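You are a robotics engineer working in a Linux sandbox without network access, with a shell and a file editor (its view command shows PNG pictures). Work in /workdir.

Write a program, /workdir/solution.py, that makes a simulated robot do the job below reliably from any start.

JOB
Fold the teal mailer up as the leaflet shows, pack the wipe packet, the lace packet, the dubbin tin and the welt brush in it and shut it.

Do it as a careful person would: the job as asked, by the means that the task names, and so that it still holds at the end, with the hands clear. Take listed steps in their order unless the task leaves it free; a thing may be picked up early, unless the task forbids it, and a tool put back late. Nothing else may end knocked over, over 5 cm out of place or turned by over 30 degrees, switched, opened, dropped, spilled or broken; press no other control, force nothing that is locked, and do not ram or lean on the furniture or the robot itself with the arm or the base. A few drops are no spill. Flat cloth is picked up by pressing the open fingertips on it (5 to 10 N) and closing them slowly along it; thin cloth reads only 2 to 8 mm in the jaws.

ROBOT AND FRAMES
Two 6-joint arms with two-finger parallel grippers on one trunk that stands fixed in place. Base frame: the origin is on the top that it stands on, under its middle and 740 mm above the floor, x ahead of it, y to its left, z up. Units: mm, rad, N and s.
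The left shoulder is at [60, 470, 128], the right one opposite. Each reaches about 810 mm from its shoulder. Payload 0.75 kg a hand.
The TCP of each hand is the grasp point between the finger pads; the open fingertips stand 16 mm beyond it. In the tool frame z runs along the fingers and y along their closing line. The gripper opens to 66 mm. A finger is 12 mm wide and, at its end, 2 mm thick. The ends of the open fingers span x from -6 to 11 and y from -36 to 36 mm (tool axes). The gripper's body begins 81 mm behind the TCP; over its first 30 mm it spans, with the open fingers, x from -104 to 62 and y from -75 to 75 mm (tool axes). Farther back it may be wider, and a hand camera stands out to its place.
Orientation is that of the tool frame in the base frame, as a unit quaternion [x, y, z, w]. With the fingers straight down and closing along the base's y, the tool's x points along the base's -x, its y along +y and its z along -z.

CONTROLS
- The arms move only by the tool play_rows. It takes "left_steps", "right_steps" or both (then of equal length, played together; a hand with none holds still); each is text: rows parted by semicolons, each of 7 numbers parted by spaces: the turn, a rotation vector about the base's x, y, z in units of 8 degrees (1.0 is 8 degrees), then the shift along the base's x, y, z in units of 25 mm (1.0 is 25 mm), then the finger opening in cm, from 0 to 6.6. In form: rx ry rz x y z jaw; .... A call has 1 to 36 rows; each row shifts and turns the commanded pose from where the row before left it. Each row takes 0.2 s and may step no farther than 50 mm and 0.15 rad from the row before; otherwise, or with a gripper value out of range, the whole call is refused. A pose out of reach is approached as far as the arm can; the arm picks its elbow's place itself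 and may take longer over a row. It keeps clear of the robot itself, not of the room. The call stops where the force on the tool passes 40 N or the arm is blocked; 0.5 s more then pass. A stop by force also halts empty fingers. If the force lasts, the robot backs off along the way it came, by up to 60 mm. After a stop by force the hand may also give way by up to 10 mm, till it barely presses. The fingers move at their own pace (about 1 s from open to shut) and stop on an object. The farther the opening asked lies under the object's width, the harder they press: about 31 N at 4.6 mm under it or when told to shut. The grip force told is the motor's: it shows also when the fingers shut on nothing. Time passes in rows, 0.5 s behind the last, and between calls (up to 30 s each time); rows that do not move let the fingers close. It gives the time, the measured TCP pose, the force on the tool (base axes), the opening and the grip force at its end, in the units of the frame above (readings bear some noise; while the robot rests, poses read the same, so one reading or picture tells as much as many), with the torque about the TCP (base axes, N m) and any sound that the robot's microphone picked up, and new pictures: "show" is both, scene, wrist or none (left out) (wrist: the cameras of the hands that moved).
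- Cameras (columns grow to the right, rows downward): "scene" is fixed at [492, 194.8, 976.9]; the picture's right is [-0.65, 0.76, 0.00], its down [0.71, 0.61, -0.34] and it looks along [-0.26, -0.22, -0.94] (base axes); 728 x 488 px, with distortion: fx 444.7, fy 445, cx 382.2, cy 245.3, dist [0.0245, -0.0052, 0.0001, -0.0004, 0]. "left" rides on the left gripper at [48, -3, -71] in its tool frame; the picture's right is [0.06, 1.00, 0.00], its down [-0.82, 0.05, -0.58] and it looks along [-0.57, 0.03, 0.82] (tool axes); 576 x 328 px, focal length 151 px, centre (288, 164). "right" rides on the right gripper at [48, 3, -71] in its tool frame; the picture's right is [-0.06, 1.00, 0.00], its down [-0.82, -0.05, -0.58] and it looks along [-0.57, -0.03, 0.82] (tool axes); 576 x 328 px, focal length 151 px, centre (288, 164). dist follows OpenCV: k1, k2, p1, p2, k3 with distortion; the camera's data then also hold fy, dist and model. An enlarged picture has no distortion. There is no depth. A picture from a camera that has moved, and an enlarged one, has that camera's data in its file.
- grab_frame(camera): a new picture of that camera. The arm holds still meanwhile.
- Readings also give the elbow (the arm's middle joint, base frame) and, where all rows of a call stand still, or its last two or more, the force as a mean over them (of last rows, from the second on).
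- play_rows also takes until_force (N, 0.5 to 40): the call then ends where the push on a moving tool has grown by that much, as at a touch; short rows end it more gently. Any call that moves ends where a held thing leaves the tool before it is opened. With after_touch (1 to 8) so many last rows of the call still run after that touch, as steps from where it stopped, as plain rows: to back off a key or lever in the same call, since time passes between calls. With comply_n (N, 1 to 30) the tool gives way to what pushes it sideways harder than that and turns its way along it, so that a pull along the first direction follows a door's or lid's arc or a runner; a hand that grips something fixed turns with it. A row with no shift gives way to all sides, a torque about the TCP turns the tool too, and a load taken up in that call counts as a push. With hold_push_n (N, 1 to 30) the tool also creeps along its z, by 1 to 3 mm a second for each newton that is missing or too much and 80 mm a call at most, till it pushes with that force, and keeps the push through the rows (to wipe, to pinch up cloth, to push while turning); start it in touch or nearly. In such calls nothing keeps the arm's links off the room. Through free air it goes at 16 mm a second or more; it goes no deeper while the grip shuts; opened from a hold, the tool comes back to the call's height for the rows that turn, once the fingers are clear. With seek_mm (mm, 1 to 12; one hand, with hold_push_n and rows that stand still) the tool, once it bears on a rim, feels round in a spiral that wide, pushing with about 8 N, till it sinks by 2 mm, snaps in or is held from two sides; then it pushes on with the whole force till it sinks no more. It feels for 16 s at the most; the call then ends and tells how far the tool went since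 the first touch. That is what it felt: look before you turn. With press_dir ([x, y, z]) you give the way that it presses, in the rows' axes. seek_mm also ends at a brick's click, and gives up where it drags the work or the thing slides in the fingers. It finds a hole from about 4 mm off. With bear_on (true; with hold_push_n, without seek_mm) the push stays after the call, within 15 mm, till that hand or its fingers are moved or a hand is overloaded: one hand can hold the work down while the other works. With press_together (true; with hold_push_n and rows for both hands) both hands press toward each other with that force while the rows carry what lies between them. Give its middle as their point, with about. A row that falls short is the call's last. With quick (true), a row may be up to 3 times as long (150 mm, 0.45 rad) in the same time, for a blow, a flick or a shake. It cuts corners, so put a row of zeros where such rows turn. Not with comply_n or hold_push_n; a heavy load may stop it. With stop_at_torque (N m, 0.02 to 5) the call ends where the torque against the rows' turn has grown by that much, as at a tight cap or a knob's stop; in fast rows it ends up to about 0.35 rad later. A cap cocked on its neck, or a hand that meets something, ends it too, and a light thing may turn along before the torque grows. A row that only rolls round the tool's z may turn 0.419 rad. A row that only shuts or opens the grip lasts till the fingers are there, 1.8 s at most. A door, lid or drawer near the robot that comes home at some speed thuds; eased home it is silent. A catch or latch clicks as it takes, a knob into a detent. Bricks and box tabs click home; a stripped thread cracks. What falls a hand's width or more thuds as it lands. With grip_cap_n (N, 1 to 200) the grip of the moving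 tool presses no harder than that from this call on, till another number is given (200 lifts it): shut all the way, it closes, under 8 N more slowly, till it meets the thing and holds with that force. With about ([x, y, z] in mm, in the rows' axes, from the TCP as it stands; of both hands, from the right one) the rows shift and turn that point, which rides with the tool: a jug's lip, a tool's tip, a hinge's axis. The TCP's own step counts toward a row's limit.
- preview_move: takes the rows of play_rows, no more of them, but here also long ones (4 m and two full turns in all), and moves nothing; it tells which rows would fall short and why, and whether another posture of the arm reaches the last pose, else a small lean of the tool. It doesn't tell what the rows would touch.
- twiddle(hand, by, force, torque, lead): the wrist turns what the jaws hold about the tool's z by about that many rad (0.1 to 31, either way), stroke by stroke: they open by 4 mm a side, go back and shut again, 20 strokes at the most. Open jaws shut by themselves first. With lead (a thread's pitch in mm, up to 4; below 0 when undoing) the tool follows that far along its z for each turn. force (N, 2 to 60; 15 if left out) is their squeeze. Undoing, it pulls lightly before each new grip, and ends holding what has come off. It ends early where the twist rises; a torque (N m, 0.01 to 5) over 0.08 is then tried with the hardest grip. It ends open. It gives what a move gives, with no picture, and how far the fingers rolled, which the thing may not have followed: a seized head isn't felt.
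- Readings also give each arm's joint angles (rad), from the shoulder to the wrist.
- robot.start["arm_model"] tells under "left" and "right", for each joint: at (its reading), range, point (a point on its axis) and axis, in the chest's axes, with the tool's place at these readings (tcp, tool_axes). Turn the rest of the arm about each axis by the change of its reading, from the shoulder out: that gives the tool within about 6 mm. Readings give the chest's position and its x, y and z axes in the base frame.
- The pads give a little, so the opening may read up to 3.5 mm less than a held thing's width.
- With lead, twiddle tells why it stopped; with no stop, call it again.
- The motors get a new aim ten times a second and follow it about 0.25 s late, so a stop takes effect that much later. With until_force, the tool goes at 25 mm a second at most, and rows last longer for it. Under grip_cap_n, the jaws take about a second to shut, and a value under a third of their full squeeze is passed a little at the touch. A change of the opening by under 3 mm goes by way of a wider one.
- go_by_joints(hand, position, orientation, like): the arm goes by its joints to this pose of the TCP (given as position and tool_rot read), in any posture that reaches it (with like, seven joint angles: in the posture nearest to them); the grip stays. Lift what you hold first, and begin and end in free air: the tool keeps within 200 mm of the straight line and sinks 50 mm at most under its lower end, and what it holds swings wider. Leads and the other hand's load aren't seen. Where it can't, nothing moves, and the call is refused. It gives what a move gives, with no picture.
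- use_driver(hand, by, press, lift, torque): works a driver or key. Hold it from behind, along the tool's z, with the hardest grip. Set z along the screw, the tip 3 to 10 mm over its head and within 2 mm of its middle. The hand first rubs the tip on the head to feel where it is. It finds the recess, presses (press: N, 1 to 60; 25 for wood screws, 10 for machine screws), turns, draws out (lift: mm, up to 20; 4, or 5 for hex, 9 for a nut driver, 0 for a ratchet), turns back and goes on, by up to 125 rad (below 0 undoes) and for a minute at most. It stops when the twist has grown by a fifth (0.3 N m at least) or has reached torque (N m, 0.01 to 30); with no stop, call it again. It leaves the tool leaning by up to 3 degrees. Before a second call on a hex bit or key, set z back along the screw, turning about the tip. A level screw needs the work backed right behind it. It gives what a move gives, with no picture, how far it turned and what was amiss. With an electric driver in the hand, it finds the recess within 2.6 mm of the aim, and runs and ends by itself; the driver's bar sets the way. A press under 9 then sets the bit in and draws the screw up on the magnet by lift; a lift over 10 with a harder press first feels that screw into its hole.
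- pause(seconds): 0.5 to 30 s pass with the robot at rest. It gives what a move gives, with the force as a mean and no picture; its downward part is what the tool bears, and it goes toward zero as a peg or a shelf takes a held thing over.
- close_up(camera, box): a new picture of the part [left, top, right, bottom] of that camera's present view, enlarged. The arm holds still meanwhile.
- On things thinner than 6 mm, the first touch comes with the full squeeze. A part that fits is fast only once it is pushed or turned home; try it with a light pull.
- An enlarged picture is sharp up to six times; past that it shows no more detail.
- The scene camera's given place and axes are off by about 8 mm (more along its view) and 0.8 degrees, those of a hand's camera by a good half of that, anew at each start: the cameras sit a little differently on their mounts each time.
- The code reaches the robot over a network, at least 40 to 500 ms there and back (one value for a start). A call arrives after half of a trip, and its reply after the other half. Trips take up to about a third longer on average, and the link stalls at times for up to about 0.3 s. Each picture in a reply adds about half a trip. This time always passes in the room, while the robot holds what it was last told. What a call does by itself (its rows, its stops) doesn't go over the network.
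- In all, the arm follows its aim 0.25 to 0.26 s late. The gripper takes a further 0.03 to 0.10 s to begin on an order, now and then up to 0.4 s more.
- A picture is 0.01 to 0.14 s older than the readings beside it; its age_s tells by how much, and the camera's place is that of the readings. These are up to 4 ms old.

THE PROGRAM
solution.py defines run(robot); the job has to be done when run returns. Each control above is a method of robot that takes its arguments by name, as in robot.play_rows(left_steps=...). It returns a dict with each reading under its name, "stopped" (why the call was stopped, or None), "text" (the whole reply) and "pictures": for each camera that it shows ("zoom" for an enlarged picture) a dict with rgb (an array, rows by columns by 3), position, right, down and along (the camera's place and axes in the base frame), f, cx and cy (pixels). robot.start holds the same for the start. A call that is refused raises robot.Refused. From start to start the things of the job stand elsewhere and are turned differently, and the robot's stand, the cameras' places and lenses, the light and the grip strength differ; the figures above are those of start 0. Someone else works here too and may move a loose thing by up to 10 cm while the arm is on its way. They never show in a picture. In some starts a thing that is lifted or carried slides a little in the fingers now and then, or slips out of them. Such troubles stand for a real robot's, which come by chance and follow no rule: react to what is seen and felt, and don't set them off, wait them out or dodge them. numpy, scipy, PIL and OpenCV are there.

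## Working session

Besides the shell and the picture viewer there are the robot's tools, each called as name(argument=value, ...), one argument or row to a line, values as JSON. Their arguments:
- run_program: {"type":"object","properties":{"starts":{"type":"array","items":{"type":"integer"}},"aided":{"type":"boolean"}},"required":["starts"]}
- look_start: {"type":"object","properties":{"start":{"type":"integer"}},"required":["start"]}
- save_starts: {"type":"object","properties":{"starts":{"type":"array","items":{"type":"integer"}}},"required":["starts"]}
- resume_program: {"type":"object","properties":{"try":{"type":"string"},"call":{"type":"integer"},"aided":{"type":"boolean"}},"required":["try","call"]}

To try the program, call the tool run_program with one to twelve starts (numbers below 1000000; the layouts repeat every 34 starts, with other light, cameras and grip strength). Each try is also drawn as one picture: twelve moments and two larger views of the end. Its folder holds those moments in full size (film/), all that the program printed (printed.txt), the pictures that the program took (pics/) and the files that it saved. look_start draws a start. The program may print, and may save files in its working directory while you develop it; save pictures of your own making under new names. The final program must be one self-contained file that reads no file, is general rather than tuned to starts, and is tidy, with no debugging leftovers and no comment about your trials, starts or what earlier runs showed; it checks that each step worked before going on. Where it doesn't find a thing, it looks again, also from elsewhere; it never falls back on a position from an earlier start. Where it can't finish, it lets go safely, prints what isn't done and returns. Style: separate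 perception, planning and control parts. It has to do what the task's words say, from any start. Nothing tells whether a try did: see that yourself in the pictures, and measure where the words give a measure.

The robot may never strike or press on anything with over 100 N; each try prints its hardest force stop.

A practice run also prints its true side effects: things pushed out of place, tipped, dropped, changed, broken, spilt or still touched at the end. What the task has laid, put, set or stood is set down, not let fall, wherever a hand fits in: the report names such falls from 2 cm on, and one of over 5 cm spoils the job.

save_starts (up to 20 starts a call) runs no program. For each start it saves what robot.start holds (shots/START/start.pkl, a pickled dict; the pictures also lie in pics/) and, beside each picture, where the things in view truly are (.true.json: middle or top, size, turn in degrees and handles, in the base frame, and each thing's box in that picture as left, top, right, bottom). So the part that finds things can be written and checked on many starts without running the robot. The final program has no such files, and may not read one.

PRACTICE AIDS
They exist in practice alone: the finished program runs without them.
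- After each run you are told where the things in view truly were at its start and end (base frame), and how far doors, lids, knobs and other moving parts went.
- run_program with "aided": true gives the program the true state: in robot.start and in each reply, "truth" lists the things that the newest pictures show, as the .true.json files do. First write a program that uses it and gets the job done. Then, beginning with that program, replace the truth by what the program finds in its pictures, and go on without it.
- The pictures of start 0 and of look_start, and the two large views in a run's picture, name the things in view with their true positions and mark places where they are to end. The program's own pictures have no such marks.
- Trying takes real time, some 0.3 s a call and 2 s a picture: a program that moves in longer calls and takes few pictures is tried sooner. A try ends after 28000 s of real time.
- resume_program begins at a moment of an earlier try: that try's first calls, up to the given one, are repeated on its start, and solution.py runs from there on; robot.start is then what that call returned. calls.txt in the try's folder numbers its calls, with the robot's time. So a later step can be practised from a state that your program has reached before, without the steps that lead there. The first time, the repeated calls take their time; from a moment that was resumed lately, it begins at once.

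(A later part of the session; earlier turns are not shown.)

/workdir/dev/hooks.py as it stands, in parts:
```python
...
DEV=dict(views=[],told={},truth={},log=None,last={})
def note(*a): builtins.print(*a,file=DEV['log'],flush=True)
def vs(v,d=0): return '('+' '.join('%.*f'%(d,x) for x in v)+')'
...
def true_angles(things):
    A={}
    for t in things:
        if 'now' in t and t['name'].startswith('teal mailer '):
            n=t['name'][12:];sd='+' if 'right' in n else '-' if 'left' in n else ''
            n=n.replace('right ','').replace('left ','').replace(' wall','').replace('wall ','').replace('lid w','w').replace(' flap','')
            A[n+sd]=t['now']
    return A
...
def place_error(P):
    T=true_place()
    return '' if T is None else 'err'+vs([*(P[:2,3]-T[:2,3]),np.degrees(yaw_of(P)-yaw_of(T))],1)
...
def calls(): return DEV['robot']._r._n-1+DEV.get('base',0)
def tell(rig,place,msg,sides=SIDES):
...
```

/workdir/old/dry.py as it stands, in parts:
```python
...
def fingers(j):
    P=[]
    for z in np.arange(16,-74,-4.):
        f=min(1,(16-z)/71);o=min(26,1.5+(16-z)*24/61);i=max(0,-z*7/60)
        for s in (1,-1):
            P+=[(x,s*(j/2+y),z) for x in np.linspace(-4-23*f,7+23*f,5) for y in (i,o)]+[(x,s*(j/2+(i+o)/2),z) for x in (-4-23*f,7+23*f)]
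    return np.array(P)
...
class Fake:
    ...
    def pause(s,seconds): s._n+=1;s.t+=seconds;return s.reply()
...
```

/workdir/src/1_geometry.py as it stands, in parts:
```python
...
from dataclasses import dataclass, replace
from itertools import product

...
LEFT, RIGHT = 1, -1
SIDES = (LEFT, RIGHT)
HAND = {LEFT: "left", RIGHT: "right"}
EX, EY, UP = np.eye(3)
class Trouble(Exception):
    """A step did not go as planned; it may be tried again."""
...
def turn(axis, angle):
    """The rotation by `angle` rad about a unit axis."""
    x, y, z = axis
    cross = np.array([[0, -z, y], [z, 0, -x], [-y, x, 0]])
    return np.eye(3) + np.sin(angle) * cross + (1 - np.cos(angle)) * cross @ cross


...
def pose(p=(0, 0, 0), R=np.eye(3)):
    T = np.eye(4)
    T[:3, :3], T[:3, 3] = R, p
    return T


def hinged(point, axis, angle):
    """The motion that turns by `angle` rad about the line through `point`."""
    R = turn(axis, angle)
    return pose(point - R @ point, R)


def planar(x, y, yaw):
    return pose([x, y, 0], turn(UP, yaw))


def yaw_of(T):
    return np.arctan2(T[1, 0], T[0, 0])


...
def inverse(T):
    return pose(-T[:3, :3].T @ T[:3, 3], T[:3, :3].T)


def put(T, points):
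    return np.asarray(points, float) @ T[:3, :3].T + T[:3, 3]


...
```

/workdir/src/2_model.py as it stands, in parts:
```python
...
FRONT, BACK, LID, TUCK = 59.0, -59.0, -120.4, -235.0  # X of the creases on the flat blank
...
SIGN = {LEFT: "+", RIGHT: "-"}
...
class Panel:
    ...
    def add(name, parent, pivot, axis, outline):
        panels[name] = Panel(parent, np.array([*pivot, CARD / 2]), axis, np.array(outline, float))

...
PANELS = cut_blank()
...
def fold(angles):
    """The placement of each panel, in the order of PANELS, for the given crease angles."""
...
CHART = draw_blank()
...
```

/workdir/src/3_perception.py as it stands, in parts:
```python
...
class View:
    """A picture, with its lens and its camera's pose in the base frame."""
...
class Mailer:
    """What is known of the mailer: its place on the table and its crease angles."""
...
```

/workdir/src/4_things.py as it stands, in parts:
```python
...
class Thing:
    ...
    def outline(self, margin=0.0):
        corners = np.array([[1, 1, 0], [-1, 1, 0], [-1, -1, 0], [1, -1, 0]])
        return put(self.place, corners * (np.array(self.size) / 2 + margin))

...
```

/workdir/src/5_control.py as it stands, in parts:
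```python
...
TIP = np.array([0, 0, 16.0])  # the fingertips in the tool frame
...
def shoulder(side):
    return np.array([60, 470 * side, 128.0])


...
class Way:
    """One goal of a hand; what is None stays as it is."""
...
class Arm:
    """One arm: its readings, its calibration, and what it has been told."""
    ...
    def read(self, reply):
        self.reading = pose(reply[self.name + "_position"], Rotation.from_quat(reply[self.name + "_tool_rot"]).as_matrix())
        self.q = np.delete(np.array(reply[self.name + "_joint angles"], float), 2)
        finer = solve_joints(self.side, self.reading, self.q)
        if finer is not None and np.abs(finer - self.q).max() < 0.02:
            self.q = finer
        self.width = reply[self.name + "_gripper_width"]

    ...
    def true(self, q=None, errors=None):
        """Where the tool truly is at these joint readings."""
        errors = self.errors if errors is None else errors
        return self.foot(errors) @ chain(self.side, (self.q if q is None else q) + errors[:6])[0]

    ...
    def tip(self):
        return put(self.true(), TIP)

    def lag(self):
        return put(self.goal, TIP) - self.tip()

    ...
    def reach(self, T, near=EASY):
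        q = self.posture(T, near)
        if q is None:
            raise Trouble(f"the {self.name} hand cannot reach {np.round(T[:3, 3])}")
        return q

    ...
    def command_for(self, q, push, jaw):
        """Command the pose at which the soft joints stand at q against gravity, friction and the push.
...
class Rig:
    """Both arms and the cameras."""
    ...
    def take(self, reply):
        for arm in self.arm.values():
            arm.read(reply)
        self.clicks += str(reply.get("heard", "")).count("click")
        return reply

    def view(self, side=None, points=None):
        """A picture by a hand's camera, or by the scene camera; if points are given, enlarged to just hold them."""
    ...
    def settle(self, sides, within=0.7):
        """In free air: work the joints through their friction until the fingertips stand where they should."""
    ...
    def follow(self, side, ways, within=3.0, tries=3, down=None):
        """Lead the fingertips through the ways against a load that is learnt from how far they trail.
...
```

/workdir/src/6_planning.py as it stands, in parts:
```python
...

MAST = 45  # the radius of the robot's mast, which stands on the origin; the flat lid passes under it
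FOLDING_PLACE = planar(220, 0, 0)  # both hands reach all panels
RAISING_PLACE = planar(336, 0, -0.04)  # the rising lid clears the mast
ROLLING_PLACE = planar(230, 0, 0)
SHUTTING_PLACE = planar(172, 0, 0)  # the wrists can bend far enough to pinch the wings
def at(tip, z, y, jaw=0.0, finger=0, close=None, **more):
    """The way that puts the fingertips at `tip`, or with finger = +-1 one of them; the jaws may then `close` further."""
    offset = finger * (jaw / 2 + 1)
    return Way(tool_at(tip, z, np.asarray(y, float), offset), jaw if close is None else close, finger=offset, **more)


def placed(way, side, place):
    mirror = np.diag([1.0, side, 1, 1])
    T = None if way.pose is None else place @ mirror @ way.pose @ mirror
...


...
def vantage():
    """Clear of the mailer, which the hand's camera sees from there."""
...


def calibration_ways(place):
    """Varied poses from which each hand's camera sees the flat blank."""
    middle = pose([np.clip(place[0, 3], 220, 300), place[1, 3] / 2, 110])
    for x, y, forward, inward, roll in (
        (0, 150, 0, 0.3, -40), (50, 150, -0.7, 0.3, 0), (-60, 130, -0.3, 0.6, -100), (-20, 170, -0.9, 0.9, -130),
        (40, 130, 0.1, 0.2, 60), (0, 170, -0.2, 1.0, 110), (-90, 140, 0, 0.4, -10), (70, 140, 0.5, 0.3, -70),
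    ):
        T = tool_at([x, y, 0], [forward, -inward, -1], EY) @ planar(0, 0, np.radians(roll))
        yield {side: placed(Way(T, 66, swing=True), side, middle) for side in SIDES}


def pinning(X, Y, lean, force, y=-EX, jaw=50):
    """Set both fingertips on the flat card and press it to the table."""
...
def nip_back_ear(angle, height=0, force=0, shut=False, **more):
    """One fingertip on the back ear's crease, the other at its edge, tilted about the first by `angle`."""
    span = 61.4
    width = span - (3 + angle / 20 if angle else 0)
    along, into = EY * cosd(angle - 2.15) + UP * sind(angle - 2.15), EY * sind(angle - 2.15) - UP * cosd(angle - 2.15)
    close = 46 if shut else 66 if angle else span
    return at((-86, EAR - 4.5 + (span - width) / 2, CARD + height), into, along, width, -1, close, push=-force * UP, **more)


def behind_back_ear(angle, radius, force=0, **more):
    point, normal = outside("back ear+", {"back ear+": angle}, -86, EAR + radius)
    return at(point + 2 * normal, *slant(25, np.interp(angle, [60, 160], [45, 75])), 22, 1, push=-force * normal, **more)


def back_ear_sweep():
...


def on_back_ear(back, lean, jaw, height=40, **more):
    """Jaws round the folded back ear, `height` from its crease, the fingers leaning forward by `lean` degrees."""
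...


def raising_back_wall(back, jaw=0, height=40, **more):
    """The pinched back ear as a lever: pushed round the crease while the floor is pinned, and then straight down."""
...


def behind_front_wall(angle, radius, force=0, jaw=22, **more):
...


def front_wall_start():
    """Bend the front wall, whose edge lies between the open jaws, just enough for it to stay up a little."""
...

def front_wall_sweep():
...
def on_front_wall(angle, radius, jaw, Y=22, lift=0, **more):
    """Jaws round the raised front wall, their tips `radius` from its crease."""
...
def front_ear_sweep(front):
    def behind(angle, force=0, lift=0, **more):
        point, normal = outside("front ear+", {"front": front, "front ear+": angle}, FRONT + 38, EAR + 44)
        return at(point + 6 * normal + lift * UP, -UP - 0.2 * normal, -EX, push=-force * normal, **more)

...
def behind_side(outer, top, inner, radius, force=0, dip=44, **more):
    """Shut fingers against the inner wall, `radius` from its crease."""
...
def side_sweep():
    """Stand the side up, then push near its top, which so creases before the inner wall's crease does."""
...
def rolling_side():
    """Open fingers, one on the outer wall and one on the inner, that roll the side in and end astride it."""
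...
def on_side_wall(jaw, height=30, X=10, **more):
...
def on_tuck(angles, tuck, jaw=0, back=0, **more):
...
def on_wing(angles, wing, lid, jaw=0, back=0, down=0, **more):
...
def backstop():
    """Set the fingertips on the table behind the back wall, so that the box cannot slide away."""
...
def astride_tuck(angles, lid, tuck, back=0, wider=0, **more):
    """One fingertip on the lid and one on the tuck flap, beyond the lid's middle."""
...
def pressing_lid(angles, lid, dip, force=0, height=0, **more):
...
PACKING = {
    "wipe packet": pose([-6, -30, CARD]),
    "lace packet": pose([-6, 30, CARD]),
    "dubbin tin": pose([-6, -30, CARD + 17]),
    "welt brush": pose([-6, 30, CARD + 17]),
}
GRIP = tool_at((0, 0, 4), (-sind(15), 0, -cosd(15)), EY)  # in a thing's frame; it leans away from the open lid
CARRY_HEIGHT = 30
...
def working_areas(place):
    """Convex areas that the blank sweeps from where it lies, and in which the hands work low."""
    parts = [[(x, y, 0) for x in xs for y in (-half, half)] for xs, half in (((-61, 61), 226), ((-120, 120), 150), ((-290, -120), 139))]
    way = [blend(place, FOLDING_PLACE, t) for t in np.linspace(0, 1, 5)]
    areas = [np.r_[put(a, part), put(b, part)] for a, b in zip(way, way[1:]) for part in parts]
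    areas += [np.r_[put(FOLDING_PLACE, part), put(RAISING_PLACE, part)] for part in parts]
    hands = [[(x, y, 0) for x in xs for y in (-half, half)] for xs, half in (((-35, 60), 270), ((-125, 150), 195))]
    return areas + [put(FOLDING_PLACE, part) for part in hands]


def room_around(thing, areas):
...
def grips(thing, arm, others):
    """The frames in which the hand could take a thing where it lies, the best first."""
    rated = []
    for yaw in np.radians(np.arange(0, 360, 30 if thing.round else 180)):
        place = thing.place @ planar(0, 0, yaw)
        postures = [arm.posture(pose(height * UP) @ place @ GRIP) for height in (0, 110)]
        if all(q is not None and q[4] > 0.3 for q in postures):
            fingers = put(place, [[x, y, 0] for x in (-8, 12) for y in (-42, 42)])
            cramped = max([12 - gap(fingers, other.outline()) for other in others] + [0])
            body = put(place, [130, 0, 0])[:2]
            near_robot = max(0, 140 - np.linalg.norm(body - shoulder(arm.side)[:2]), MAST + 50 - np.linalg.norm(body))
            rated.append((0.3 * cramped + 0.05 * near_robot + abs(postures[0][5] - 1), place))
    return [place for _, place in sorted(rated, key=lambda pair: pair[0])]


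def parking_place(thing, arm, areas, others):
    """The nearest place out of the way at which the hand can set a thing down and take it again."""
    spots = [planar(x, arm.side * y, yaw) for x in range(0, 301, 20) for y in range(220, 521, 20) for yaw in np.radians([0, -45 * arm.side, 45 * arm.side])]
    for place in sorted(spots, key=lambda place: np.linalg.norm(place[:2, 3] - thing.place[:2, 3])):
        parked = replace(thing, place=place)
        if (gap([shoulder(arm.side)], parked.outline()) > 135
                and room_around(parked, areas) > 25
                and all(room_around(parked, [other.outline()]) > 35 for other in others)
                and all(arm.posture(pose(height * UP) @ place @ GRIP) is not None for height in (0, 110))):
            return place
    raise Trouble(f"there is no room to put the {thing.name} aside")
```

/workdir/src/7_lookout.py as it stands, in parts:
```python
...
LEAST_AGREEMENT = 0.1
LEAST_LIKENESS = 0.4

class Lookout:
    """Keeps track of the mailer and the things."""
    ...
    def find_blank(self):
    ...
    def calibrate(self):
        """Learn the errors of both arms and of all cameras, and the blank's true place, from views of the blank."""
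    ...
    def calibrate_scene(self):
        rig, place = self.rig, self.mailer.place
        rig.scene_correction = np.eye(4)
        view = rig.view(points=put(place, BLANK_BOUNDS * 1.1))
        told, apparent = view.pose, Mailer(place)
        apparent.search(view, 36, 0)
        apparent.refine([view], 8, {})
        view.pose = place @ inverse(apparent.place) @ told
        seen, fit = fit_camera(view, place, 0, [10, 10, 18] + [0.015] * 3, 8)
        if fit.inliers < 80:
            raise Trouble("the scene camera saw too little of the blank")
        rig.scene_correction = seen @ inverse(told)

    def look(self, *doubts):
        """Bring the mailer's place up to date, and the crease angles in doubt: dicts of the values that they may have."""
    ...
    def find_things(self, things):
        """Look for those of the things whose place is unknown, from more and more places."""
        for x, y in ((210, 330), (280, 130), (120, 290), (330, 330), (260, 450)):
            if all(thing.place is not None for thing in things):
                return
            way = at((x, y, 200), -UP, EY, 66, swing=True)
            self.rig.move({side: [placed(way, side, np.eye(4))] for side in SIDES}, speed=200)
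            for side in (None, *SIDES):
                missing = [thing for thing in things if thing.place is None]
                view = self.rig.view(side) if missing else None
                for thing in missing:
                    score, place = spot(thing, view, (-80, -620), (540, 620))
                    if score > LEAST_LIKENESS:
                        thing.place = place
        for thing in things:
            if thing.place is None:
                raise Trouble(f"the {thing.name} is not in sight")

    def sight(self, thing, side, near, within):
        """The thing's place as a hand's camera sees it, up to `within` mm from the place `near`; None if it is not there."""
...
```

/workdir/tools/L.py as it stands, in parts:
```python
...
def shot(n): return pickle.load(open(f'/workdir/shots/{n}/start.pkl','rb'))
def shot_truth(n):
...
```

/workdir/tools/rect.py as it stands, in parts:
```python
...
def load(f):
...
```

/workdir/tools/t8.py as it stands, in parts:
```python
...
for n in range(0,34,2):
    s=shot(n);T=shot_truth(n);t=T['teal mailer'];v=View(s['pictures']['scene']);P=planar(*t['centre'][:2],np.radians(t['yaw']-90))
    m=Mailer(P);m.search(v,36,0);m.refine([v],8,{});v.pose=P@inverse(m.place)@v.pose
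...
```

```bash
cd /workdir; python3 - <<'E'
p='src/6_planning.py';s=open(p).read()
s=s.replace('''(((-35, 60), 270), ((-125, 150), 195))]''','''(((-35, 60), 270), ((-210, 150), 215))]''')
s=s.replace('''MAST + 50 - np.linalg.norm(body))''','''(175 - abs(body[1])) * (body[0] < 160))''')
s=s.replace('''            near_robot = max''','''            blocked = max''').replace('0.05 * near_robot','0.05 * blocked')
s=s.replace('''MAST = 45  # the radius of the robot's mast, which stands on the origin; the flat lid passes under it
''','')
s=s.replace("# the rising lid clears the mast","# the lid, which lay under the robot's mast, rises clear of it")
s=s.replace('parked.outline()) > 135','parked.outline()) > 125')
s=s.replace('''def calibration_ways''','''def outlook(x, y):
    """High over a place on the table, for both hands."""
    return {side: [placed(at((x, y, 200), -UP, EY, 66, swing=True), side, np.eye(4))] for side in SIDES}


def calibration_ways''')
open(p,'w').write(s)
p='src/7_lookout.py';s=open(p).read()
s=s.replace('''            way = at((x, y, 200), -UP, EY, 66, swing=True)
            self.rig.move({side: [placed(way, side, np.eye(4))] for side in SIDES}, speed=200)
''','''            self.rig.move(outlook(x, y), speed=200)
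''').replace('LEAST_LIKENESS = 0.4','LEAST_LIKENESS = 0.3')
s=s.replace('''        rig.scene_correction = np.eye(4)
''','''        rig.move(outlook(210, 330), speed=200)
        rig.scene_correction = np.eye(4)
''')
open(p,'w').write(s)
E
cat > src/8_steps.py <<'E'
# ======================================================================================
# The job's steps
#
# Each step looks first, does what is missing, and raises Trouble unless it then sees its result.
# ======================================================================================


def span(low, high, step):
    return np.arange(low, high + 0.1, step)


def side_angles(side, outer=span(0, 90, 10), top=span(0, 90, 15), inner=span(0, 90, 18)):
    return {"outer" + SIGN[side]: outer, "top" + SIGN[side]: top, "inner" + SIGN[side]: inner}


def expect(condition, complaint):
    if not condition:
        raise Trouble(complaint)


def is_near(place, goal, distance, degrees):
    return np.linalg.norm(place[:2, 3] - goal[:2, 3]) < distance and abs(yaw_of(inverse(goal) @ place)) < np.radians(degrees)


class Job:
    def __init__(self, robot):
        self.rig = Rig(robot)
        self.lookout = Lookout(self.rig)
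        self.mailer, self.look = self.lookout.mailer, self.lookout.look
        self.loose = list(self.lookout.things)
        self.latched = set()

    def angle(self, name, side=None):
        return self.mailer.angles[name + SIGN.get(side, "")]

    # ---- moves that many steps share

    def go(self, sides, ways, settle=False, **options):
        """Move one hand or both along ways in the mailer's frame; `ways` may be a function of the side."""
        sides = np.atleast_1d(sides).tolist()
        plan = {side: ways(side) if callable(ways) else ways for side in sides}
        self.rig.move({side: [placed(way, side, self.mailer.place) for way in plan[side]] for side in sides}, **options)
        if settle:
            self.rig.settle(sides)

    def shifted(self, side, step, **more):
        """The way to a step from the hand's present goal."""
        here = placed(Way(inverse(self.mailer.place) @ self.rig.arm[side].goal), side, np.eye(4))
        return Way(pose(step) @ here.pose, **more)

    def away(self, sides=SIDES):
        self.go(sides, lambda side: [self.shifted(side, UP * max(1, 120 - put(self.rig.arm[side].goal, TIP)[2]))])
        self.go(sides, [vantage()], speed=200)

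    def grasp(self, side, ways, least, most):
        """Go through the ways with open jaws, shut them, and check by their width that they hold something."""
        self.go(side, ways, settle=True)
        self.go(side, [Way(jaw=0)], hold=3, grip_cap_n=200)
        expect(least < self.rig.arm[side].width < most, f"the {HAND[side]} hand closed to {self.rig.arm[side].width} mm")

    def let_go(self, side, jaw):
        self.go(side, [Way(rows=2), Way(jaw=jaw)], hold=3)
        self.go(side, [self.shifted(side, 60 * UP)])

    def take_front_wall(self, side, Y=22):
        self.grasp(side, [on_front_wall(self.angle("front"), 95, 40, Y, swing=True), on_front_wall(self.angle("front"), 42, 40, Y)], 0.3, 6)

    def take_side_wall(self, side, X=10):
        self.grasp(side, [on_side_wall(36, 105, X, swing=True), on_side_wall(36, 30, X)], 5, 13)

    def carry(self, side, goal):
        """Slide the mailer, held by a wall or an ear, to another place."""
        arm = self.rig.arm[side]
        self.rig.move({side: [Way(goal @ inverse(self.mailer.place) @ arm.goal)]}, speed=70)
        self.mailer.place = goal
        self.rig.settle([side])

    def retreat(self):
        """After trouble: set down what is held, let go, and back both hands out along their fingers."""
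        for side, arm in self.rig.arm.items():
            moves = [lambda: self.rig.move({side: [Way(rows=2), Way(jaw=max(arm.jaw, arm.width + 14))]}, hold=3, grip_cap_n=200),
                     lambda: self.rig.move({side: [Way(arm.goal @ pose(-55 * UP))]}, speed=60),
                     lambda: self.away(side)]
            if arm.jaw == 0 and arm.width > 18:
                moves.insert(0, lambda: self.go(side, [self.shifted(side, UP * (4 - arm.tip()[2]))], until_force=8))
            for move in moves:
                try:
                    move()
                except Trouble as trouble:
                    print(f"while backing off: {trouble}")

    # ---- getting ready

    def survey(self):
        self.lookout.find_blank()
        self.lookout.calibrate()
        self.lookout.calibrate_scene()

    def clear_space(self):
        self.lookout.find_things(self.loose)
        areas = working_areas(self.mailer.place)
        for thing in self.loose:
            if room_around(thing, areas) < 10:
                side = self.pick_up(thing)
                place = parking_place(thing, self.rig.arm[side], areas, self.beside(thing))
                self.convey(side, pose(CARRY_HEIGHT * UP) @ place)
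                self.set_down(thing, side, place)

    def centre_blank(self):
        self.away()
        self.look()
        if not is_near(self.mailer.place, FOLDING_PLACE, 10, 3):
            press = pinning(0, 110, (0, -0.35), 8)
            self.go(SIDES, press)
            self.mailer.place = FOLDING_PLACE
            self.go(SIDES, [press[-1], replace(press[-2], rows=8)], speed=50, spin=0.25, hold=2)
            self.away()
            self.look()
            expect(is_near(self.mailer.place, FOLDING_PLACE, 12, 4), "the blank did not slide to its place")

    # ---- folding

    def fold_back_ear(self, side):
        doubt = {"back ear" + SIGN[side]: span(0, 112, 7)}
        self.look(doubt)
        if self.angle("back ear", side) < 14:
            self.go(side, [nip_back_ear(0, 100, swing=True), nip_back_ear(0, 12), nip_back_ear(0, 5, speed=25)], settle=True)
            self.go(side, [nip_back_ear(0, speed=15), nip_back_ear(0, force=18, rows=2)])
            self.go(side, [nip_back_ear(0, 0, 18, True)], hold=2, grip_cap_n=9)
            self.go(side, [nip_back_ear(angle, 0, 20, True) for angle in span(12.5, 50, 12.5)], spin=0.4)
            self.go(side, [nip_back_ear(50, 1, 0, True, rows=2), nip_back_ear(50, 3), nip_back_ear(50, 4)], hold=2, grip_cap_n=200)
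            self.go(side, [nip_back_ear(50, 12), nip_back_ear(25, 70)])
            self.away(side)
            self.look(doubt)
            expect(self.angle("back ear", side) >= 14, "the ear stayed flat")
        if self.angle("back ear", side) < 80:
            self.go(-side, pinning(-25, 25, (0, -0.35), 16), hold=1)
            self.look()
            self.go(side, [behind_back_ear(45, 110, swing=True), behind_back_ear(9, 66)], settle=True)
            self.go(side, [behind_back_ear(11, 46, speed=30)] + back_ear_sweep(), speed=60)
            self.away()
            self.look(doubt)
            expect(self.angle("back ear", side) >= 80, "the ear sprang back")

    def fold_front_wall(self):
        doubts = [{"front": span(0, 100, 5)}] + [{"front ear" + sign: span(-60, 30, 10)} for sign in SIGN.values()]
        pin = pinning(-20, 22, (0.35, -0.2), 14, EY)
        self.look(*doubts)
        if self.angle("front") < 14:
            ear = on_back_ear(0, 0, 0, 24)
            tilted = hinged(np.array([-290.0, 0, 0]), -EY, np.radians(6)) @ ear.pose
            self.grasp(RIGHT, [on_back_ear(0, 0, 40, 110, swing=True), replace(ear, jaw=40)], 0.3, 6)
            self.go(RIGHT, [Way(pose(4 * UP) @ tilted)], speed=40, settle=True)
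            self.go(LEFT, [behind_front_wall(40, 110, jaw=66, swing=True), behind_front_wall(7, 80, jaw=66)], settle=True)
            self.go(LEFT, [behind_front_wall(10, 49, jaw=66, speed=30)])
            self.go(RIGHT, [ear], speed=40)
            self.let_go(RIGHT, 30)
            self.go(RIGHT, pin, hold=1)
            self.go(LEFT, front_wall_start(), speed=40)
            self.away()
            self.look(*doubts)
            expect(self.angle("front") >= 14, "the front wall stayed flat")
        if self.angle("front") < 77:
            self.go(RIGHT, pin, hold=1)
            self.look()
            self.go(LEFT, [behind_front_wall(40, 110, swing=True), behind_front_wall(8, 70)], settle=True)
            self.go(LEFT, [behind_front_wall(9, 50, speed=30)] + front_wall_sweep(), speed=40)
            self.away()
            self.look(*doubts)
            expect(self.angle("front") >= 77, "the front wall sprang back")

    def fold_front_ear(self, side):
        doubt = {"front ear" + SIGN[side]: span(-60, 110, 10)}
        self.look(doubt)
        if self.angle("front ear", side) < 80:
            self.take_front_wall(-side, 40)
            self.go(-side, [Way(push=-12 * UP, rows=2)])
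            self.go(side, front_ear_sweep(self.angle("front")))
            self.let_go(-side, 40)
            self.away()
            self.look(doubt)
            expect(self.angle("front ear", side) >= 80, "the ear sprang back")

    def crease_side(self, side):
        """The other hand tilts the mailer for the fingers to get under the flat side, and then holds it down."""
        self.look(side_angles(side))
        if self.angle("outer", side) > 30 and self.angle("top", side) > 30:
            return
        flat, front = self.angle("outer", side) < 14, self.angle("front")
        if -side in self.latched:
            self.take_side_wall(-side)
            if flat:
                self.go(-side, [Way(pose(2 * UP) @ hinged(-100 * EY, EX, 0.08) @ on_side_wall(0).pose)], speed=40, settle=True)
        elif flat:
            self.take_front_wall(-side)
            self.go(-side, [on_front_wall(front, 42, 0, lift=30)], speed=60)
        self.go(side, [behind_side(35, 0, 0, 110, swing=True), behind_side(7, 0, 0, 71)], settle=True)
        self.go(side, [behind_side(8, 0, 0, 48, speed=40)])
        if -side in self.latched:
            self.go(-side, [on_side_wall(0), on_side_wall(0, push=-12 * UP, rows=2)], speed=40)
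        else:
            if flat:
                self.go(-side, [on_front_wall(front, 42, 0)], speed=60)
                self.let_go(-side, 30)
            self.go(-side, pinning(-30, 46, (0, -0.3), 17, jaw=40), hold=1)
        self.go(side, side_sweep(), speed=50)
        self.let_go(-side, 36)
        self.away()
        self.look(side_angles(side))
        expect(self.angle("outer", side) > 30 and self.angle("top", side) > 30, "the side wall's top is not creased")

    def raise_back_wall(self):
        """Ends with the right hand holding the wall up by its ear."""
        self.look({"back": span(0, 90, 3)})
        if not is_near(self.mailer.place, RAISING_PLACE, 12, 6):
            self.take_front_wall(RIGHT)
            self.carry(RIGHT, RAISING_PLACE)
            self.let_go(RIGHT, 30)
            self.away()
        self.go(LEFT, pinning(-14, 42, (-0.05, -0.05), 18, EY - EX, 40), hold=1)
        self.look({"back": span(0, 60, 3)})
        start = self.angle("back")
        self.grasp(RIGHT, [raising_back_wall(start, 30, 100, swing=True), raising_back_wall(start, 30)], 0.3, 6)
        self.go(RIGHT, [raising_back_wall(back) for back in np.linspace(start, 62, 9)[1:]], speed=40, grip_cap_n=20)
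        self.go(LEFT, [self.shifted(LEFT, 6 * UP, rows=2), self.shifted(LEFT, (15, 15, 40)), self.shifted(LEFT, (25, 45, 125))])
        self.go(LEFT, [vantage()])
        self.go(RIGHT, [raising_back_wall(back) for back in (66, 72, 78)], speed=40)
        self.mailer.angles["back"] = 72
        self.straighten_back_wall()
        self.carry(RIGHT, ROLLING_PLACE)
        self.go(LEFT, [vantage()])
        self.straighten_back_wall()

    def straighten_back_wall(self):
        arm = self.rig.arm[RIGHT]
        for _ in range(4):
            self.look({"back": span(50, 100, 2)})
            short = 87.5 - self.angle("back")
            if abs(short) < 1.5 and arm.push[2] < 0:
                return
            turned = hinged(put(self.mailer.place, BACK * EX), self.mailer.place[:3, 1], np.radians(short)) @ arm.true()
            self.rig.move({RIGHT: [Way(pose(arm.lag()[2] * UP) @ turned, push=(1, 0, -6), rows=2)]}, speed=30)
        expect(abs(short) < 4, "the back wall does not stand upright")

    def roll_side(self, side):
        """Roll a creased side over the ears and squeeze it until its tabs take; the other hand holds the box."""
        arm = self.rig.arm[side]
        ready, roll = rolling_side()
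        self.go(side, ready, settle=True)
        self.go(side, roll, speed=50, grip_cap_n=200)
        for _ in range(4):
            self.go(side, [on_side_wall(22, 20)], speed=40, hold=2)
            self.go(side, [on_side_wall(0, 20)], hold=4)
            if arm.width < 10.5:
                break
        expect(arm.width < 10.5, "the inner wall did not come down")
        self.go(side, [on_side_wall(24, 20), on_side_wall(24, 22, rows=3)])
        self.go(side, [on_side_wall(0, 22)], hold=6, grip_cap_n=7)
        self.go(side, [on_side_wall(0, 19, push=-14 * UP, rows=5)], hold=3)
        self.go(side, [on_side_wall(0, 19, rows=2), on_side_wall(26, 19)], hold=2, grip_cap_n=200)
        self.go(side, [on_side_wall(26, 90)])
        self.let_go(-side, 26)
        self.away()
        self.look(side_angles(side, span(50, 90, 10), span(50, 90, 10), span(40, 100, 15)), {"back": span(40, 94, 3)})
        expect(self.angle("outer", side) > 80 and self.angle("top", side) + self.angle("inner", side) > 165, "the tabs did not take")
        self.latched.add(side)

    def roll_first_side(self):
        self.raise_back_wall()
        self.roll_side(LEFT)

    def roll_second_side(self):
        self.take_side_wall(LEFT)
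        self.go(LEFT, [Way(push=-12 * UP, rows=2)])
        self.look(side_angles(RIGHT))
        self.roll_side(RIGHT)

    def move_box(self):
        self.look()
        if not is_near(self.mailer.place, SHUTTING_PLACE, 5, 3):
            self.take_side_wall(LEFT, 25)
            self.carry(LEFT, SHUTTING_PLACE)
            self.let_go(LEFT, 30)
            self.away()
            self.look()
            expect(is_near(self.mailer.place, SHUTTING_PLACE, 8, 4), "the box is not at its place")

    # ---- packing

    def beside(self, thing):
        return [other for other in self.loose if other is not thing and other.place is not None]

    def pick_up(self, thing):
        """Take a thing from the table and lift it a little; returns the side of the hand that holds it."""
        self.lookout.find_things([thing])
        side = LEFT if thing.place[1, 3] > 0 else RIGHT
        arm = self.rig.arm[side]

        def over(place, height, jaw=66, **more):
            return Way(pose(height * UP) @ place @ GRIP, jaw, **more)

        for _ in range(3):
            options = grips(thing, arm, self.beside(thing))
            expect(options, f"the {thing.name} is out of reach")
            grip, thing.place = options[0], None
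            self.go(side, [self.shifted(side, UP * max(1, 120 - arm.tip()[2]))])
            self.rig.move({side: [over(grip, 110, swing=True), over(grip, 40)]})
            self.rig.settle([side])
            thing.place = self.lookout.sight(thing, side, grip, 110)
            expect(thing.place is not None, f"the {thing.name} is not where it was")
            seen = min(grips(thing, arm, []), key=lambda place: abs(yaw_of(inverse(grip) @ place)), default=None)
            if seen is not None and is_near(seen, grip, 20, 12):
                break
        else:
            raise Trouble(f"the {thing.name} does not keep its place")
        thing.place = None
        opening = min(66, thing.size[1] + 24)
        self.rig.move({side: [over(seen, 24, opening)]})
        self.rig.settle([side])
        self.rig.move({side: [over(seen, 0, opening)]}, speed=50)
        expect(arm.lag()[2] > -6, f"the fingers came down on the {thing.name}")
        self.rig.move({side: [Way(jaw=0)]}, hold=3, grip_cap_n=200)
        expect(-6 < arm.width - thing.size[1] < 3, f"the fingers missed the {thing.name}")
        self.rig.move({side: [over(seen, CARRY_HEIGHT, 0)]}, speed=80)
        thing.place = seen
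        return side

    def convey(self, side, goal):
        """Carry the held thing level to a frame, turning it the way round that the wrist can."""
        arm = self.rig.arm[side]
        start = arm.goal @ inverse(GRIP)
        half_turned = arm.true((arm.aim + arm.reach(goal @ GRIP)) / 2) @ inverse(GRIP)
        middle = pose((start[:3, 3] + goal[:3, 3]) / 2, turn(UP, yaw_of(half_turned)))
        self.rig.move({side: [Way(middle @ GRIP), Way(goal @ GRIP)]})

    def set_down(self, thing, side, place):
        arm = self.rig.arm[side]
        expect(arm.width > thing.size[1] - 6, f"the {thing.name} slipped out")
        self.rig.move({side: [Way(pose(8 * UP) @ place @ GRIP)]}, speed=60)
        self.rig.settle([side], 1.5)
        self.rig.move({side: [Way(pose(-1.5 * UP) @ place @ GRIP, speed=30), Way(jaw=min(66, thing.size[1] + 9))]}, hold=3)
        self.rig.move({side: [Way(pose(40 * UP) @ place @ GRIP), Way(pose(75 * UP) @ place @ GRIP, 66)]}, speed=80)
        thing.place = self.lookout.sight(thing, side, place, 20)
        expect(thing.place is not None, f"the {thing.name} does not lie where it was put")

    def pack(self, name):
        thing = next(thing for thing in self.loose if thing.name == name)
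        self.look()
        side = self.pick_up(thing)
        place = self.mailer.place @ PACKING[name]
        waiting = self.mailer.place @ pose([0, 250 * side, CARRY_HEIGHT])
        self.convey(side, waiting)
        self.rig.move({side: [Way(self.mailer.place @ pose([0, 160 * side, 80]) @ GRIP), Way(pose((80 - place[2, 3]) * UP) @ place @ GRIP)]})
        self.set_down(thing, side, place)
        self.loose.remove(thing)
        self.away(side)

    # ---- shutting

    def lid_angles(self):
        return {"lid": span(0, 105, 3)}, {"tuck": span(0, 100, 10)}, *({"wing" + sign: span(0, 100, 10)} for sign in SIGN.values())

    def crease_tuck(self):
        self.look(*self.lid_angles())
        if self.angle("tuck") < 42:
            self.take_side_wall(LEFT, 30)
            self.go(LEFT, [Way(push=-15 * UP, rows=2)])
            self.look()
            angles, start = self.mailer.angles, self.angle("tuck")
            self.grasp(RIGHT, [on_tuck(angles, start, 40, 70, swing=True), on_tuck(angles, start, 40)], 0.3, 6)
            self.go(RIGHT, [on_tuck(angles, tuck) for tuck in (*np.linspace(start, 120, 7)[1:], 120, 90, 60)], spin=0.5)
            self.go(RIGHT, [on_tuck(angles, 60, 30)], hold=2)
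            self.go(RIGHT, [on_tuck(angles, 60, 30, 60)])
            self.let_go(LEFT, 30)
            self.away()
            self.look(*self.lid_angles())
            expect(self.angle("tuck") >= 42, "the tuck flap sprang back")

    def wings_are_in(self):
        return self.angle("lid") > 35 and min(self.angle("wing", side) for side in SIDES) > 75

    def fold_wings(self):
        """Crease the lid by its flat wings, fold these, and lower the lid until they stand inside the side walls."""
        self.look(*self.lid_angles())
        if self.wings_are_in():
            return
        angles, lid = dict(self.mailer.angles), self.angle("lid")
        self.go(SIDES, lambda side: [on_wing(angles, self.angle("wing", side), lid, 40, back, swing=bool(back)) for back in (70, 0)], settle=True)
        self.go(SIDES, [Way(jaw=0)], hold=4, grip_cap_n=200)
        expect(all(arm.width > 0.3 for arm in self.rig.arm.values()), "the fingers missed a wing")
        if lid < 30:
            stages = [(0, a, 4) for a in (20, 35, 50, 65, 76, 84, 84)] + [(0, 70, 2), (0, 55, 2), (5, 40, 2), (20, 28, 2), (45, 22, 2)]
            self.go(SIDES, [on_wing(angles, wing, lid, down=down) for wing, lid, down in stages], spin=0.5)
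        self.go(SIDES, [on_wing(angles, wing, 20, down=3) for wing in (60, 72, 84, 90, 95)], spin=0.5)
        self.go(SIDES, [on_wing(angles, 95, lid, down=3) for lid in (27, 34, 41, 47)], spin=0.4)
        self.go(SIDES, [on_wing(angles, 90, 47, rows=2), on_wing(angles, 90, 47, 14)], hold=3)
        self.go(SIDES, [on_wing(angles, *p) for p in ((90, 46, 14, 20), (90, 42, 14, 45), (50, 30, 14, 80))])
        self.away()
        self.look(*self.lid_angles())
        expect(self.wings_are_in(), "the wings are not inside")

    def shut_lid(self):
        """Lead the tuck flap in behind the front wall, and press the lid home."""
        self.look(*self.lid_angles())
        angles, lid, tuck = dict(self.mailer.angles), self.angle("lid"), self.angle("tuck")
        approach, press = backstop()
        self.go(LEFT, approach, settle=True)
        self.go(LEFT, press)
        self.go(RIGHT, [astride_tuck(angles, lid, tuck, 50, swing=True), astride_tuck(angles, lid, tuck, 6)], settle=True)
        stages = ((lid, tuck), (lid + 2, 68), (52, 80), (55, 92), (58, 102), (61, 108), (66, 108), (71, 106), (76, 103), (79, 100))
        self.rig.follow(RIGHT, [placed(astride_tuck(angles, *stage), RIGHT, self.mailer.place) for stage in stages])
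        self.go(RIGHT, [astride_tuck(angles, 79, 100, wider=6, push=-3 * UP, rows=4), pressing_lid(angles, 80, 48, 3, speed=50)])
        self.go(RIGHT, [pressing_lid(angles, 88, 70, 4), pressing_lid(angles, 96, 85, 5), pressing_lid(angles, 96, 85, 12, rows=2)], speed=40, hold=2)
        self.go(RIGHT, [pressing_lid(angles, 96, 85, rows=2), pressing_lid(angles, 90, 85, height=60)])
        self.go(LEFT, [self.shifted(LEFT, (-3, 0, 4), rows=2), self.shifted(LEFT, (-12, 20, 20)), self.shifted(LEFT, (-15, 70, 90))])
        self.away()
        self.rig.take(self.rig.robot.pause(seconds=5))
        self.look(*self.lid_angles())
        expect(self.angle("back") + self.angle("lid") > 174, "the lid stands open")

    def steps(self):
        yield "find the blank", self.survey
        yield "make room", self.clear_space
        yield "slide the blank between the hands", self.centre_blank
        for side in SIDES:
            yield f"fold the {HAND[side]} back ear", partial(self.fold_back_ear, side)
        yield "fold the front wall", self.fold_front_wall
        for side in SIDES:
            yield f"fold the {HAND[side]} front ear", partial(self.fold_front_ear, side)
        yield "crease the left side", partial(self.crease_side, LEFT)
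        yield "raise the back wall and roll the left side in", self.roll_first_side
        yield "crease the right side", partial(self.crease_side, RIGHT)
        yield "roll the right side in", self.roll_second_side
        yield "bring the box nearer", self.move_box
        for name in PACKING:
            yield f"pack the {name}", partial(self.pack, name)
        yield "fold the tuck flap", self.crease_tuck
        yield "fold the wings in", self.fold_wings
        yield "shut the lid", self.shut_lid


TRIES = 4


def attempt(job, title, step):
    for _ in range(TRIES):
        try:
            step()
            return True
        except Trouble as trouble:
            print(f"{title}: {trouble}")
            job.retreat()
    return False


def run(robot):
    job = Job(robot)
    steps = list(job.steps())
    for done, (title, step) in enumerate(steps):
        if not attempt(job, title, step):
            print("Not done:", "; ".join(title for title, _ in steps[done:]))
            return
    print("The mailer is folded, packed and shut.")
E
sed -i 's/^from itertools import product/from functools import partial\nfrom itertools import product/' src/1_geometry.py
cat >> dev/hooks.py <<'E'
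_go=Job.go
def _spied_go(self,sides,ways,**k):
    DEV['job']=self
    try: _go(self,sides,ways,**k)
    finally:
        f=sys._getframe(1)
        if f.f_code.co_name not in ('away','let_go'):
            tell(self.rig,self.mailer.place,f' {f.f_code.co_name[:12]}:{f.f_lineno}',np.atleast_1d(sides).tolist())
Job.go=_spied_go
_follow=Rig.follow
def _spied_follow(self,side,ways,**k):
    for w in ways: _follow(self,side,[w],**k);tell(self,DEV['job'].mailer.place,'  follow'+vs(self.arm[side].push[:3]),[side])
Rig.follow=_spied_follow
_look=Lookout.look
def _spied_look(self,*doubts):
    m=self.mailer;rec=dict(place=m.place,angles=dict(m.angles),doubts=doubts,first=len(DEV['views']));DEV.setdefault('looks',[]).append(rec);t0=time.process_time()
    try: _look(self,*doubts)
    finally:
        rec['last']=len(DEV['views']);T=true_angles(DEV['truth'].values());names=[n for d in doubts for n in d]
        note(f" LOOK{len(DEV['looks'])-1} #{calls()}",vs([*m.place[:2,3],np.degrees(yaw_of(m.place))]),place_error(m.place),'agree %.2f'%DEV.get('agree',0),
             *[f"{short(n)}={m.angles[n]:.0f}/{T.get(n,-999):.0f}" for n in PANELS if n in names or abs(m.angles[n]-T.get(n,0))>5],'cpu%.0f'%(time.process_time()-t0))
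Lookout.look=_spied_look
_agree=Mailer.agreement
def _spied_agree(self,*a): DEV['agree']=_agree(self,*a);return DEV['agree']
Mailer.agreement=_spied_agree
_spot=spot
def spot(thing,view,*a):
    sc,P=_spot(thing,view,*a);t=DEV['truth'].get(thing.name)
    note(f' SPOT v{view.index}',thing.name,'%.2f'%sc,vs(P[:3,3]),'true '+vs(t['centre'])+f" dyaw {(np.degrees(yaw_of(P))-t['yaw']+90)%180-90:.0f} tilt {t['tilt']}" if t else '');return sc,P
def save_state(job,i):
    lens={n:{k:v for k,v in vars(l).items() if k not in ('image','teal')} for n,l in job.rig.lens.items()}
    pickle.dump(dict(step=i,call=calls(),arms={k:vars(a) for k,a in job.rig.arm.items()},lens=lens,corr=job.rig.scene_correction,mailer=vars(job.mailer),
        things={t.name:t.place for t in job.lookout.things},loose=[t.name for t in job.loose],latched=job.latched,truth=DEV['truth']),open(f'state{i}.pkl','wb'))
def load_state(path,robot):
    S=pickle.load(open(path,'rb'));job=Job.__new__(Job);rig=job.rig=Rig.__new__(Rig);rig.robot=robot;rig.clicks=0;rig.scene_correction=S['corr'];rig.arm={};rig.lens={}
    for k,d in S['arms'].items(): rig.arm[k]=Arm.__new__(Arm);vars(rig.arm[k]).update(d)
    for k,d in S['lens'].items(): rig.lens[k]=View.__new__(View);vars(rig.lens[k]).update(d)
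    job.lookout=Lookout(rig);job.mailer,job.look=job.lookout.mailer,job.lookout.look;vars(job.mailer).update(S['mailer'])
    for t in job.lookout.things: t.place=S['things'][t.name]
    job.loose=[t for t in job.lookout.things if t.name in S['loose']];job.latched=S['latched'];DEV['base']=S['call'];DEV['truth']={**S['truth'],**DEV['truth']}
    return job,S['step']
def whole(robot,state=None,until=99,tries=None):
    job,first=load_state(state,robot) if state else (Job(robot),0);DEV['job']=job
    if tries: globals()['TRIES']=tries
    for i,(title,step) in enumerate(job.steps()):
        if first<=i<until:
            save_state(job,i);note(f"STEP {i} {title} #{calls()} t{DEV['last']['time_s']:.0f}")
            if not attempt(job,title,step): note('GAVE UP at',i,title);return job
    save_state(job,min(until,i+1));note('DONE #%d'%calls(),*[f"{short(n)}={v:.0f}" for n,v in sorted(true_angles(DEV['truth'].values()).items())]);return job
E
cat > dev/e.py <<'E'
@dev
def run(robot): whole(robot,tries=2)
E
./mk
```

```text
(no output)
```

```bash
cd /workdir; cat > tools/dry.py <<'E'
"""dry run of the whole job on a kinematic stand-in: reach, wrist singularity, clearances. dry.py START [all]"""
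from L import *
import L
from scipy.spatial import cKDTree
def box(x,y,z,st=8):
    g=np.stack(np.meshgrid(*[np.linspace(a,b,max(2,int((b-a)/st)+1)) for a,b in (x,y,z)],indexing='ij'),-1)
    m=np.ones(g.shape[:3],bool);m[1:-1,1:-1,1:-1]=False;return g[m]
BODY=np.r_[box((-22,22),(-76,76),(-103,-73)),box((40,60),(-9,9),(-95,-75)),box((-110,-60),(-24,24),(-140,-95)),box((-60,50),(-20,20),(-130,-90)),box((-25,25),(-32,32),(-200,-103))]
def fingers(j):
    P=[]
    for z in np.arange(16,-74,-6.):
        f=min(1,(16-z)/71);o=min(26,1.5+(16-z)*24/61);i=max(0,-z*7/60)
        for s in (1,-1): P+=[(x,s*(j/2+y),z) for x in np.linspace(-4-23*f,7+23*f,4) for y in (i,o)]
    return np.array(P)
DIST=[cv2.distanceTransform(np.uint8(CHART!=i),cv2.DIST_L2,3)/2 for i in range(len(PANELS))]
def clearance(P,angles):
    out={}
    for n,T,D in zip(PANELS,fold(angles),DIST):
        Q=put(inverse(T),P);c=np.clip(Q[:,:2]*2+650.5,0,1299).astype(int);out[n]=np.hypot(D[c[:,1],c[:,0]],np.maximum(0,np.abs(Q[:,2]-1.5)-1.5)).min()
    return out
n=int(sys.argv[1]);ALL=len(sys.argv)>2;S=shot(n);T=shot_truth(n)
class Robot:
    start=S;Refused=KeyError
    def pause(s,**k): return S
job=Job(Robot());rig=job.rig;rig.take=lambda r:r;L.expect=lambda *a:None;trace=[];flag={}
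def play(rows,**k):
    for row in zip(*rows.values()):
        for side,r in zip(rows,row): a=rig.arm[side];a.command_for(*r);a.q=a.aim;a.width=a.jaw
        trace.append({k:(a.q,a.jaw,k in rows) for k,a in rig.arm.items()})
def jump(side,q):
    a=rig.arm[side];q0=a.aim;flag['jump']=1;a.adrift=False
    play({side:[(q0+(q-q0)*t,np.zeros(4),a.jaw) for t in np.linspace(0,1,15)]})
rig.play=play;rig.jump=jump;_move=rig.move
def move(ways,**k):
    f=sys._getframe(1)
    while f.f_code.co_name in('go','grasp','take_front_wall','take_side_wall','follow'): f=f.f_back
    sw=any(w[0].swing for w in ways.values())
    if sw and max(map(len,ways.values()))>1: move2({s:w[:1] for s,w in ways.items()},f,1,**k);move2({s:w[1:] for s,w in ways.items()},f,0,**k)
    else: move2(ways,f,sw,**k)
def move2(ways,f,sw,**k):
    trace.clear();flag.clear();name=f'{f.f_code.co_name}:{f.f_lineno}'+(' swing' if sw else '')
    try: _move(ways,**k)
    except Trouble as t: print('  !!',name,t);return
    if not(sw or ALL or len(trace)>2): return
    gap=mast=low=base=1e3;near={};q4=[]
    for t in trace[::1 if sw else 2]+trace[-1:]:
        P={}
        for s,(q,j,moving) in t.items():
            G=rig.arm[s].true(q);P[s]=put(G,np.r_[BODY,fingers(j)])
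            if moving:
                hi=P[s][P[s][:,2]>45];mast=min(mast,np.hypot(*hi[:,:2].T).min()-42);low=min(low,P[s][:len(BODY) if not sw else None,2].min());q4.append(q[4])
                base=min(base,np.hypot(*(P[s][P[s][:,2]<200,:2]-shoulder(s)[:2]).T).min(initial=1e3)-70)
                if sw:
                    for p,d in clearance(put(inverse(job.mailer.place),P[s]),job.mailer.angles).items(): near[p]=min(near.get(p,1e3),d)
        gap=min(gap,cKDTree(P[1]).query(P[-1][::2])[0].min())
    w=[f'gap {gap:.0f}']*int(gap<25)+[f'mast {mast:.0f}']*int(mast<30)+[f'base {base:.0f}']*int(base<25)+[f'low {low:.0f}']*int(low<35)+[f'q4 {min(q4):.2f}..{max(q4):.2f}']*int(min(q4)<.35 or max(q4)>2.1)+[f'{p} {d:.0f}' for p,d in near.items() if d<15]+list(flag)
    if w: print('  ',name,'+'.join(HAND[s][0] for s in ways),*w)
rig.move=move
A=job.mailer.angles;script=[]
def look(*d):
    if script: A.update(script.pop(0))
job.look=look;eye=job.lookout
P0=lambda t,o=0:planar(*t['centre'][:2],np.radians(t['yaw']+o))
job.mailer.place=P0(T['teal mailer'],-90);where={t.name:P0(T[t.name]) for t in eye.things}
def find(things):
    for t in things:
        if t.place is None: rig.move(outlook(210,330));t.place=where[t.name]
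eye.find_things=find
def sight(thing,side,near,within):
    if within<50: where[thing.name]=near;print('    put',thing.name,near[:3,3])
    return where[thing.name]
eye.sight=sight
def survey():
    for ways in calibration_ways(job.mailer.place): rig.move({s:[w] for s,w in ways.items()})
job.survey=survey
SC={3:[{},{'back ear+':22},{},{'back ear+':95}],4:[{},{'back ear-':22},{},{'back ear-':95}],5:[{},{'front':25},{},{'front':86,'front ear+':-40,'front ear-':-40}],6:[{},{'front ear+':95}],7:[{},{'front ear-':95}],
 8:[{},{'outer+':47,'top+':47,'inner+':5}],9:[{},{},{'back':80},{'back':87.5},{},{'outer+':90,'top+':82,'inner+':98,'back':85}],10:[{},{'outer-':47,'top-':47,'inner-':5}],11:[{},{'outer-':90,'top-':82,'inner-':98}],
 17:[{},{},{'tuck':56}],18:[{},{'lid':47,'wing+':88,'wing-':88}],19:[{},{'lid':97,'tuck':82}]}
_away=job.away
def away(*a):
    if script and 'back' not in script[0]: A.update(script[0])
    _away(*a)
job.away=away
for i,(title,step) in enumerate(job.steps()):
    if os.environ.get('ONLY') and i not in eval(os.environ['ONLY']):
        for u in SC.get(i,[]): A.update(u)
        job.mailer.place=SHUTTING_PLACE if i>=12 else ROLLING_PLACE if i>=9 else FOLDING_PLACE if i>=2 else job.mailer.place
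        if i==9: job.latched.add(1)
        continue
    print(i,title);script[:]=SC.get(i,[])
    try: step()
    except Trouble as t: print('  !!!',t)
E
cd tools; time python3 dry.py 23
```

```text
0 find the blank
   survey:74 swing l+r jump
1 make roomTraceback (most recent call last):
  File "/workdir/tools/dry.py", line 91, in <module>
    try: step()
         ~~~~^^
  File "/workdir/src/8_steps.py", line 103, in clear_space
    if room_around(thing, areas) < 10:
       ~~~~~~~~~~~^^^^^^^^^^^^^^
  File "/workdir/src/6_planning.py", line 254, in room_around
    return min(gap(rim, area) for area in areas)
  File "/workdir/src/6_planning.py", line 254, in <genexpr>
    return min(gap(rim, area) for area in areas)
               ~~~^^^^^^^^^^^
  File "/workdir/src/6_planning.py", line 237, in gap
    hull = cv2.convexHull(np.float32(polygon)[:, :2])
cv2.error: OpenCV(4.12.0) /io/opencv/modules/imgproc/src/convhull.cpp:143: error: (-215:Assertion failed) total >= 0 && (depth == CV_32F || depth == CV_32S) in function 'convexHull'


real	0m4.176s
user	0m3.792s
sys	0m0.308s
```

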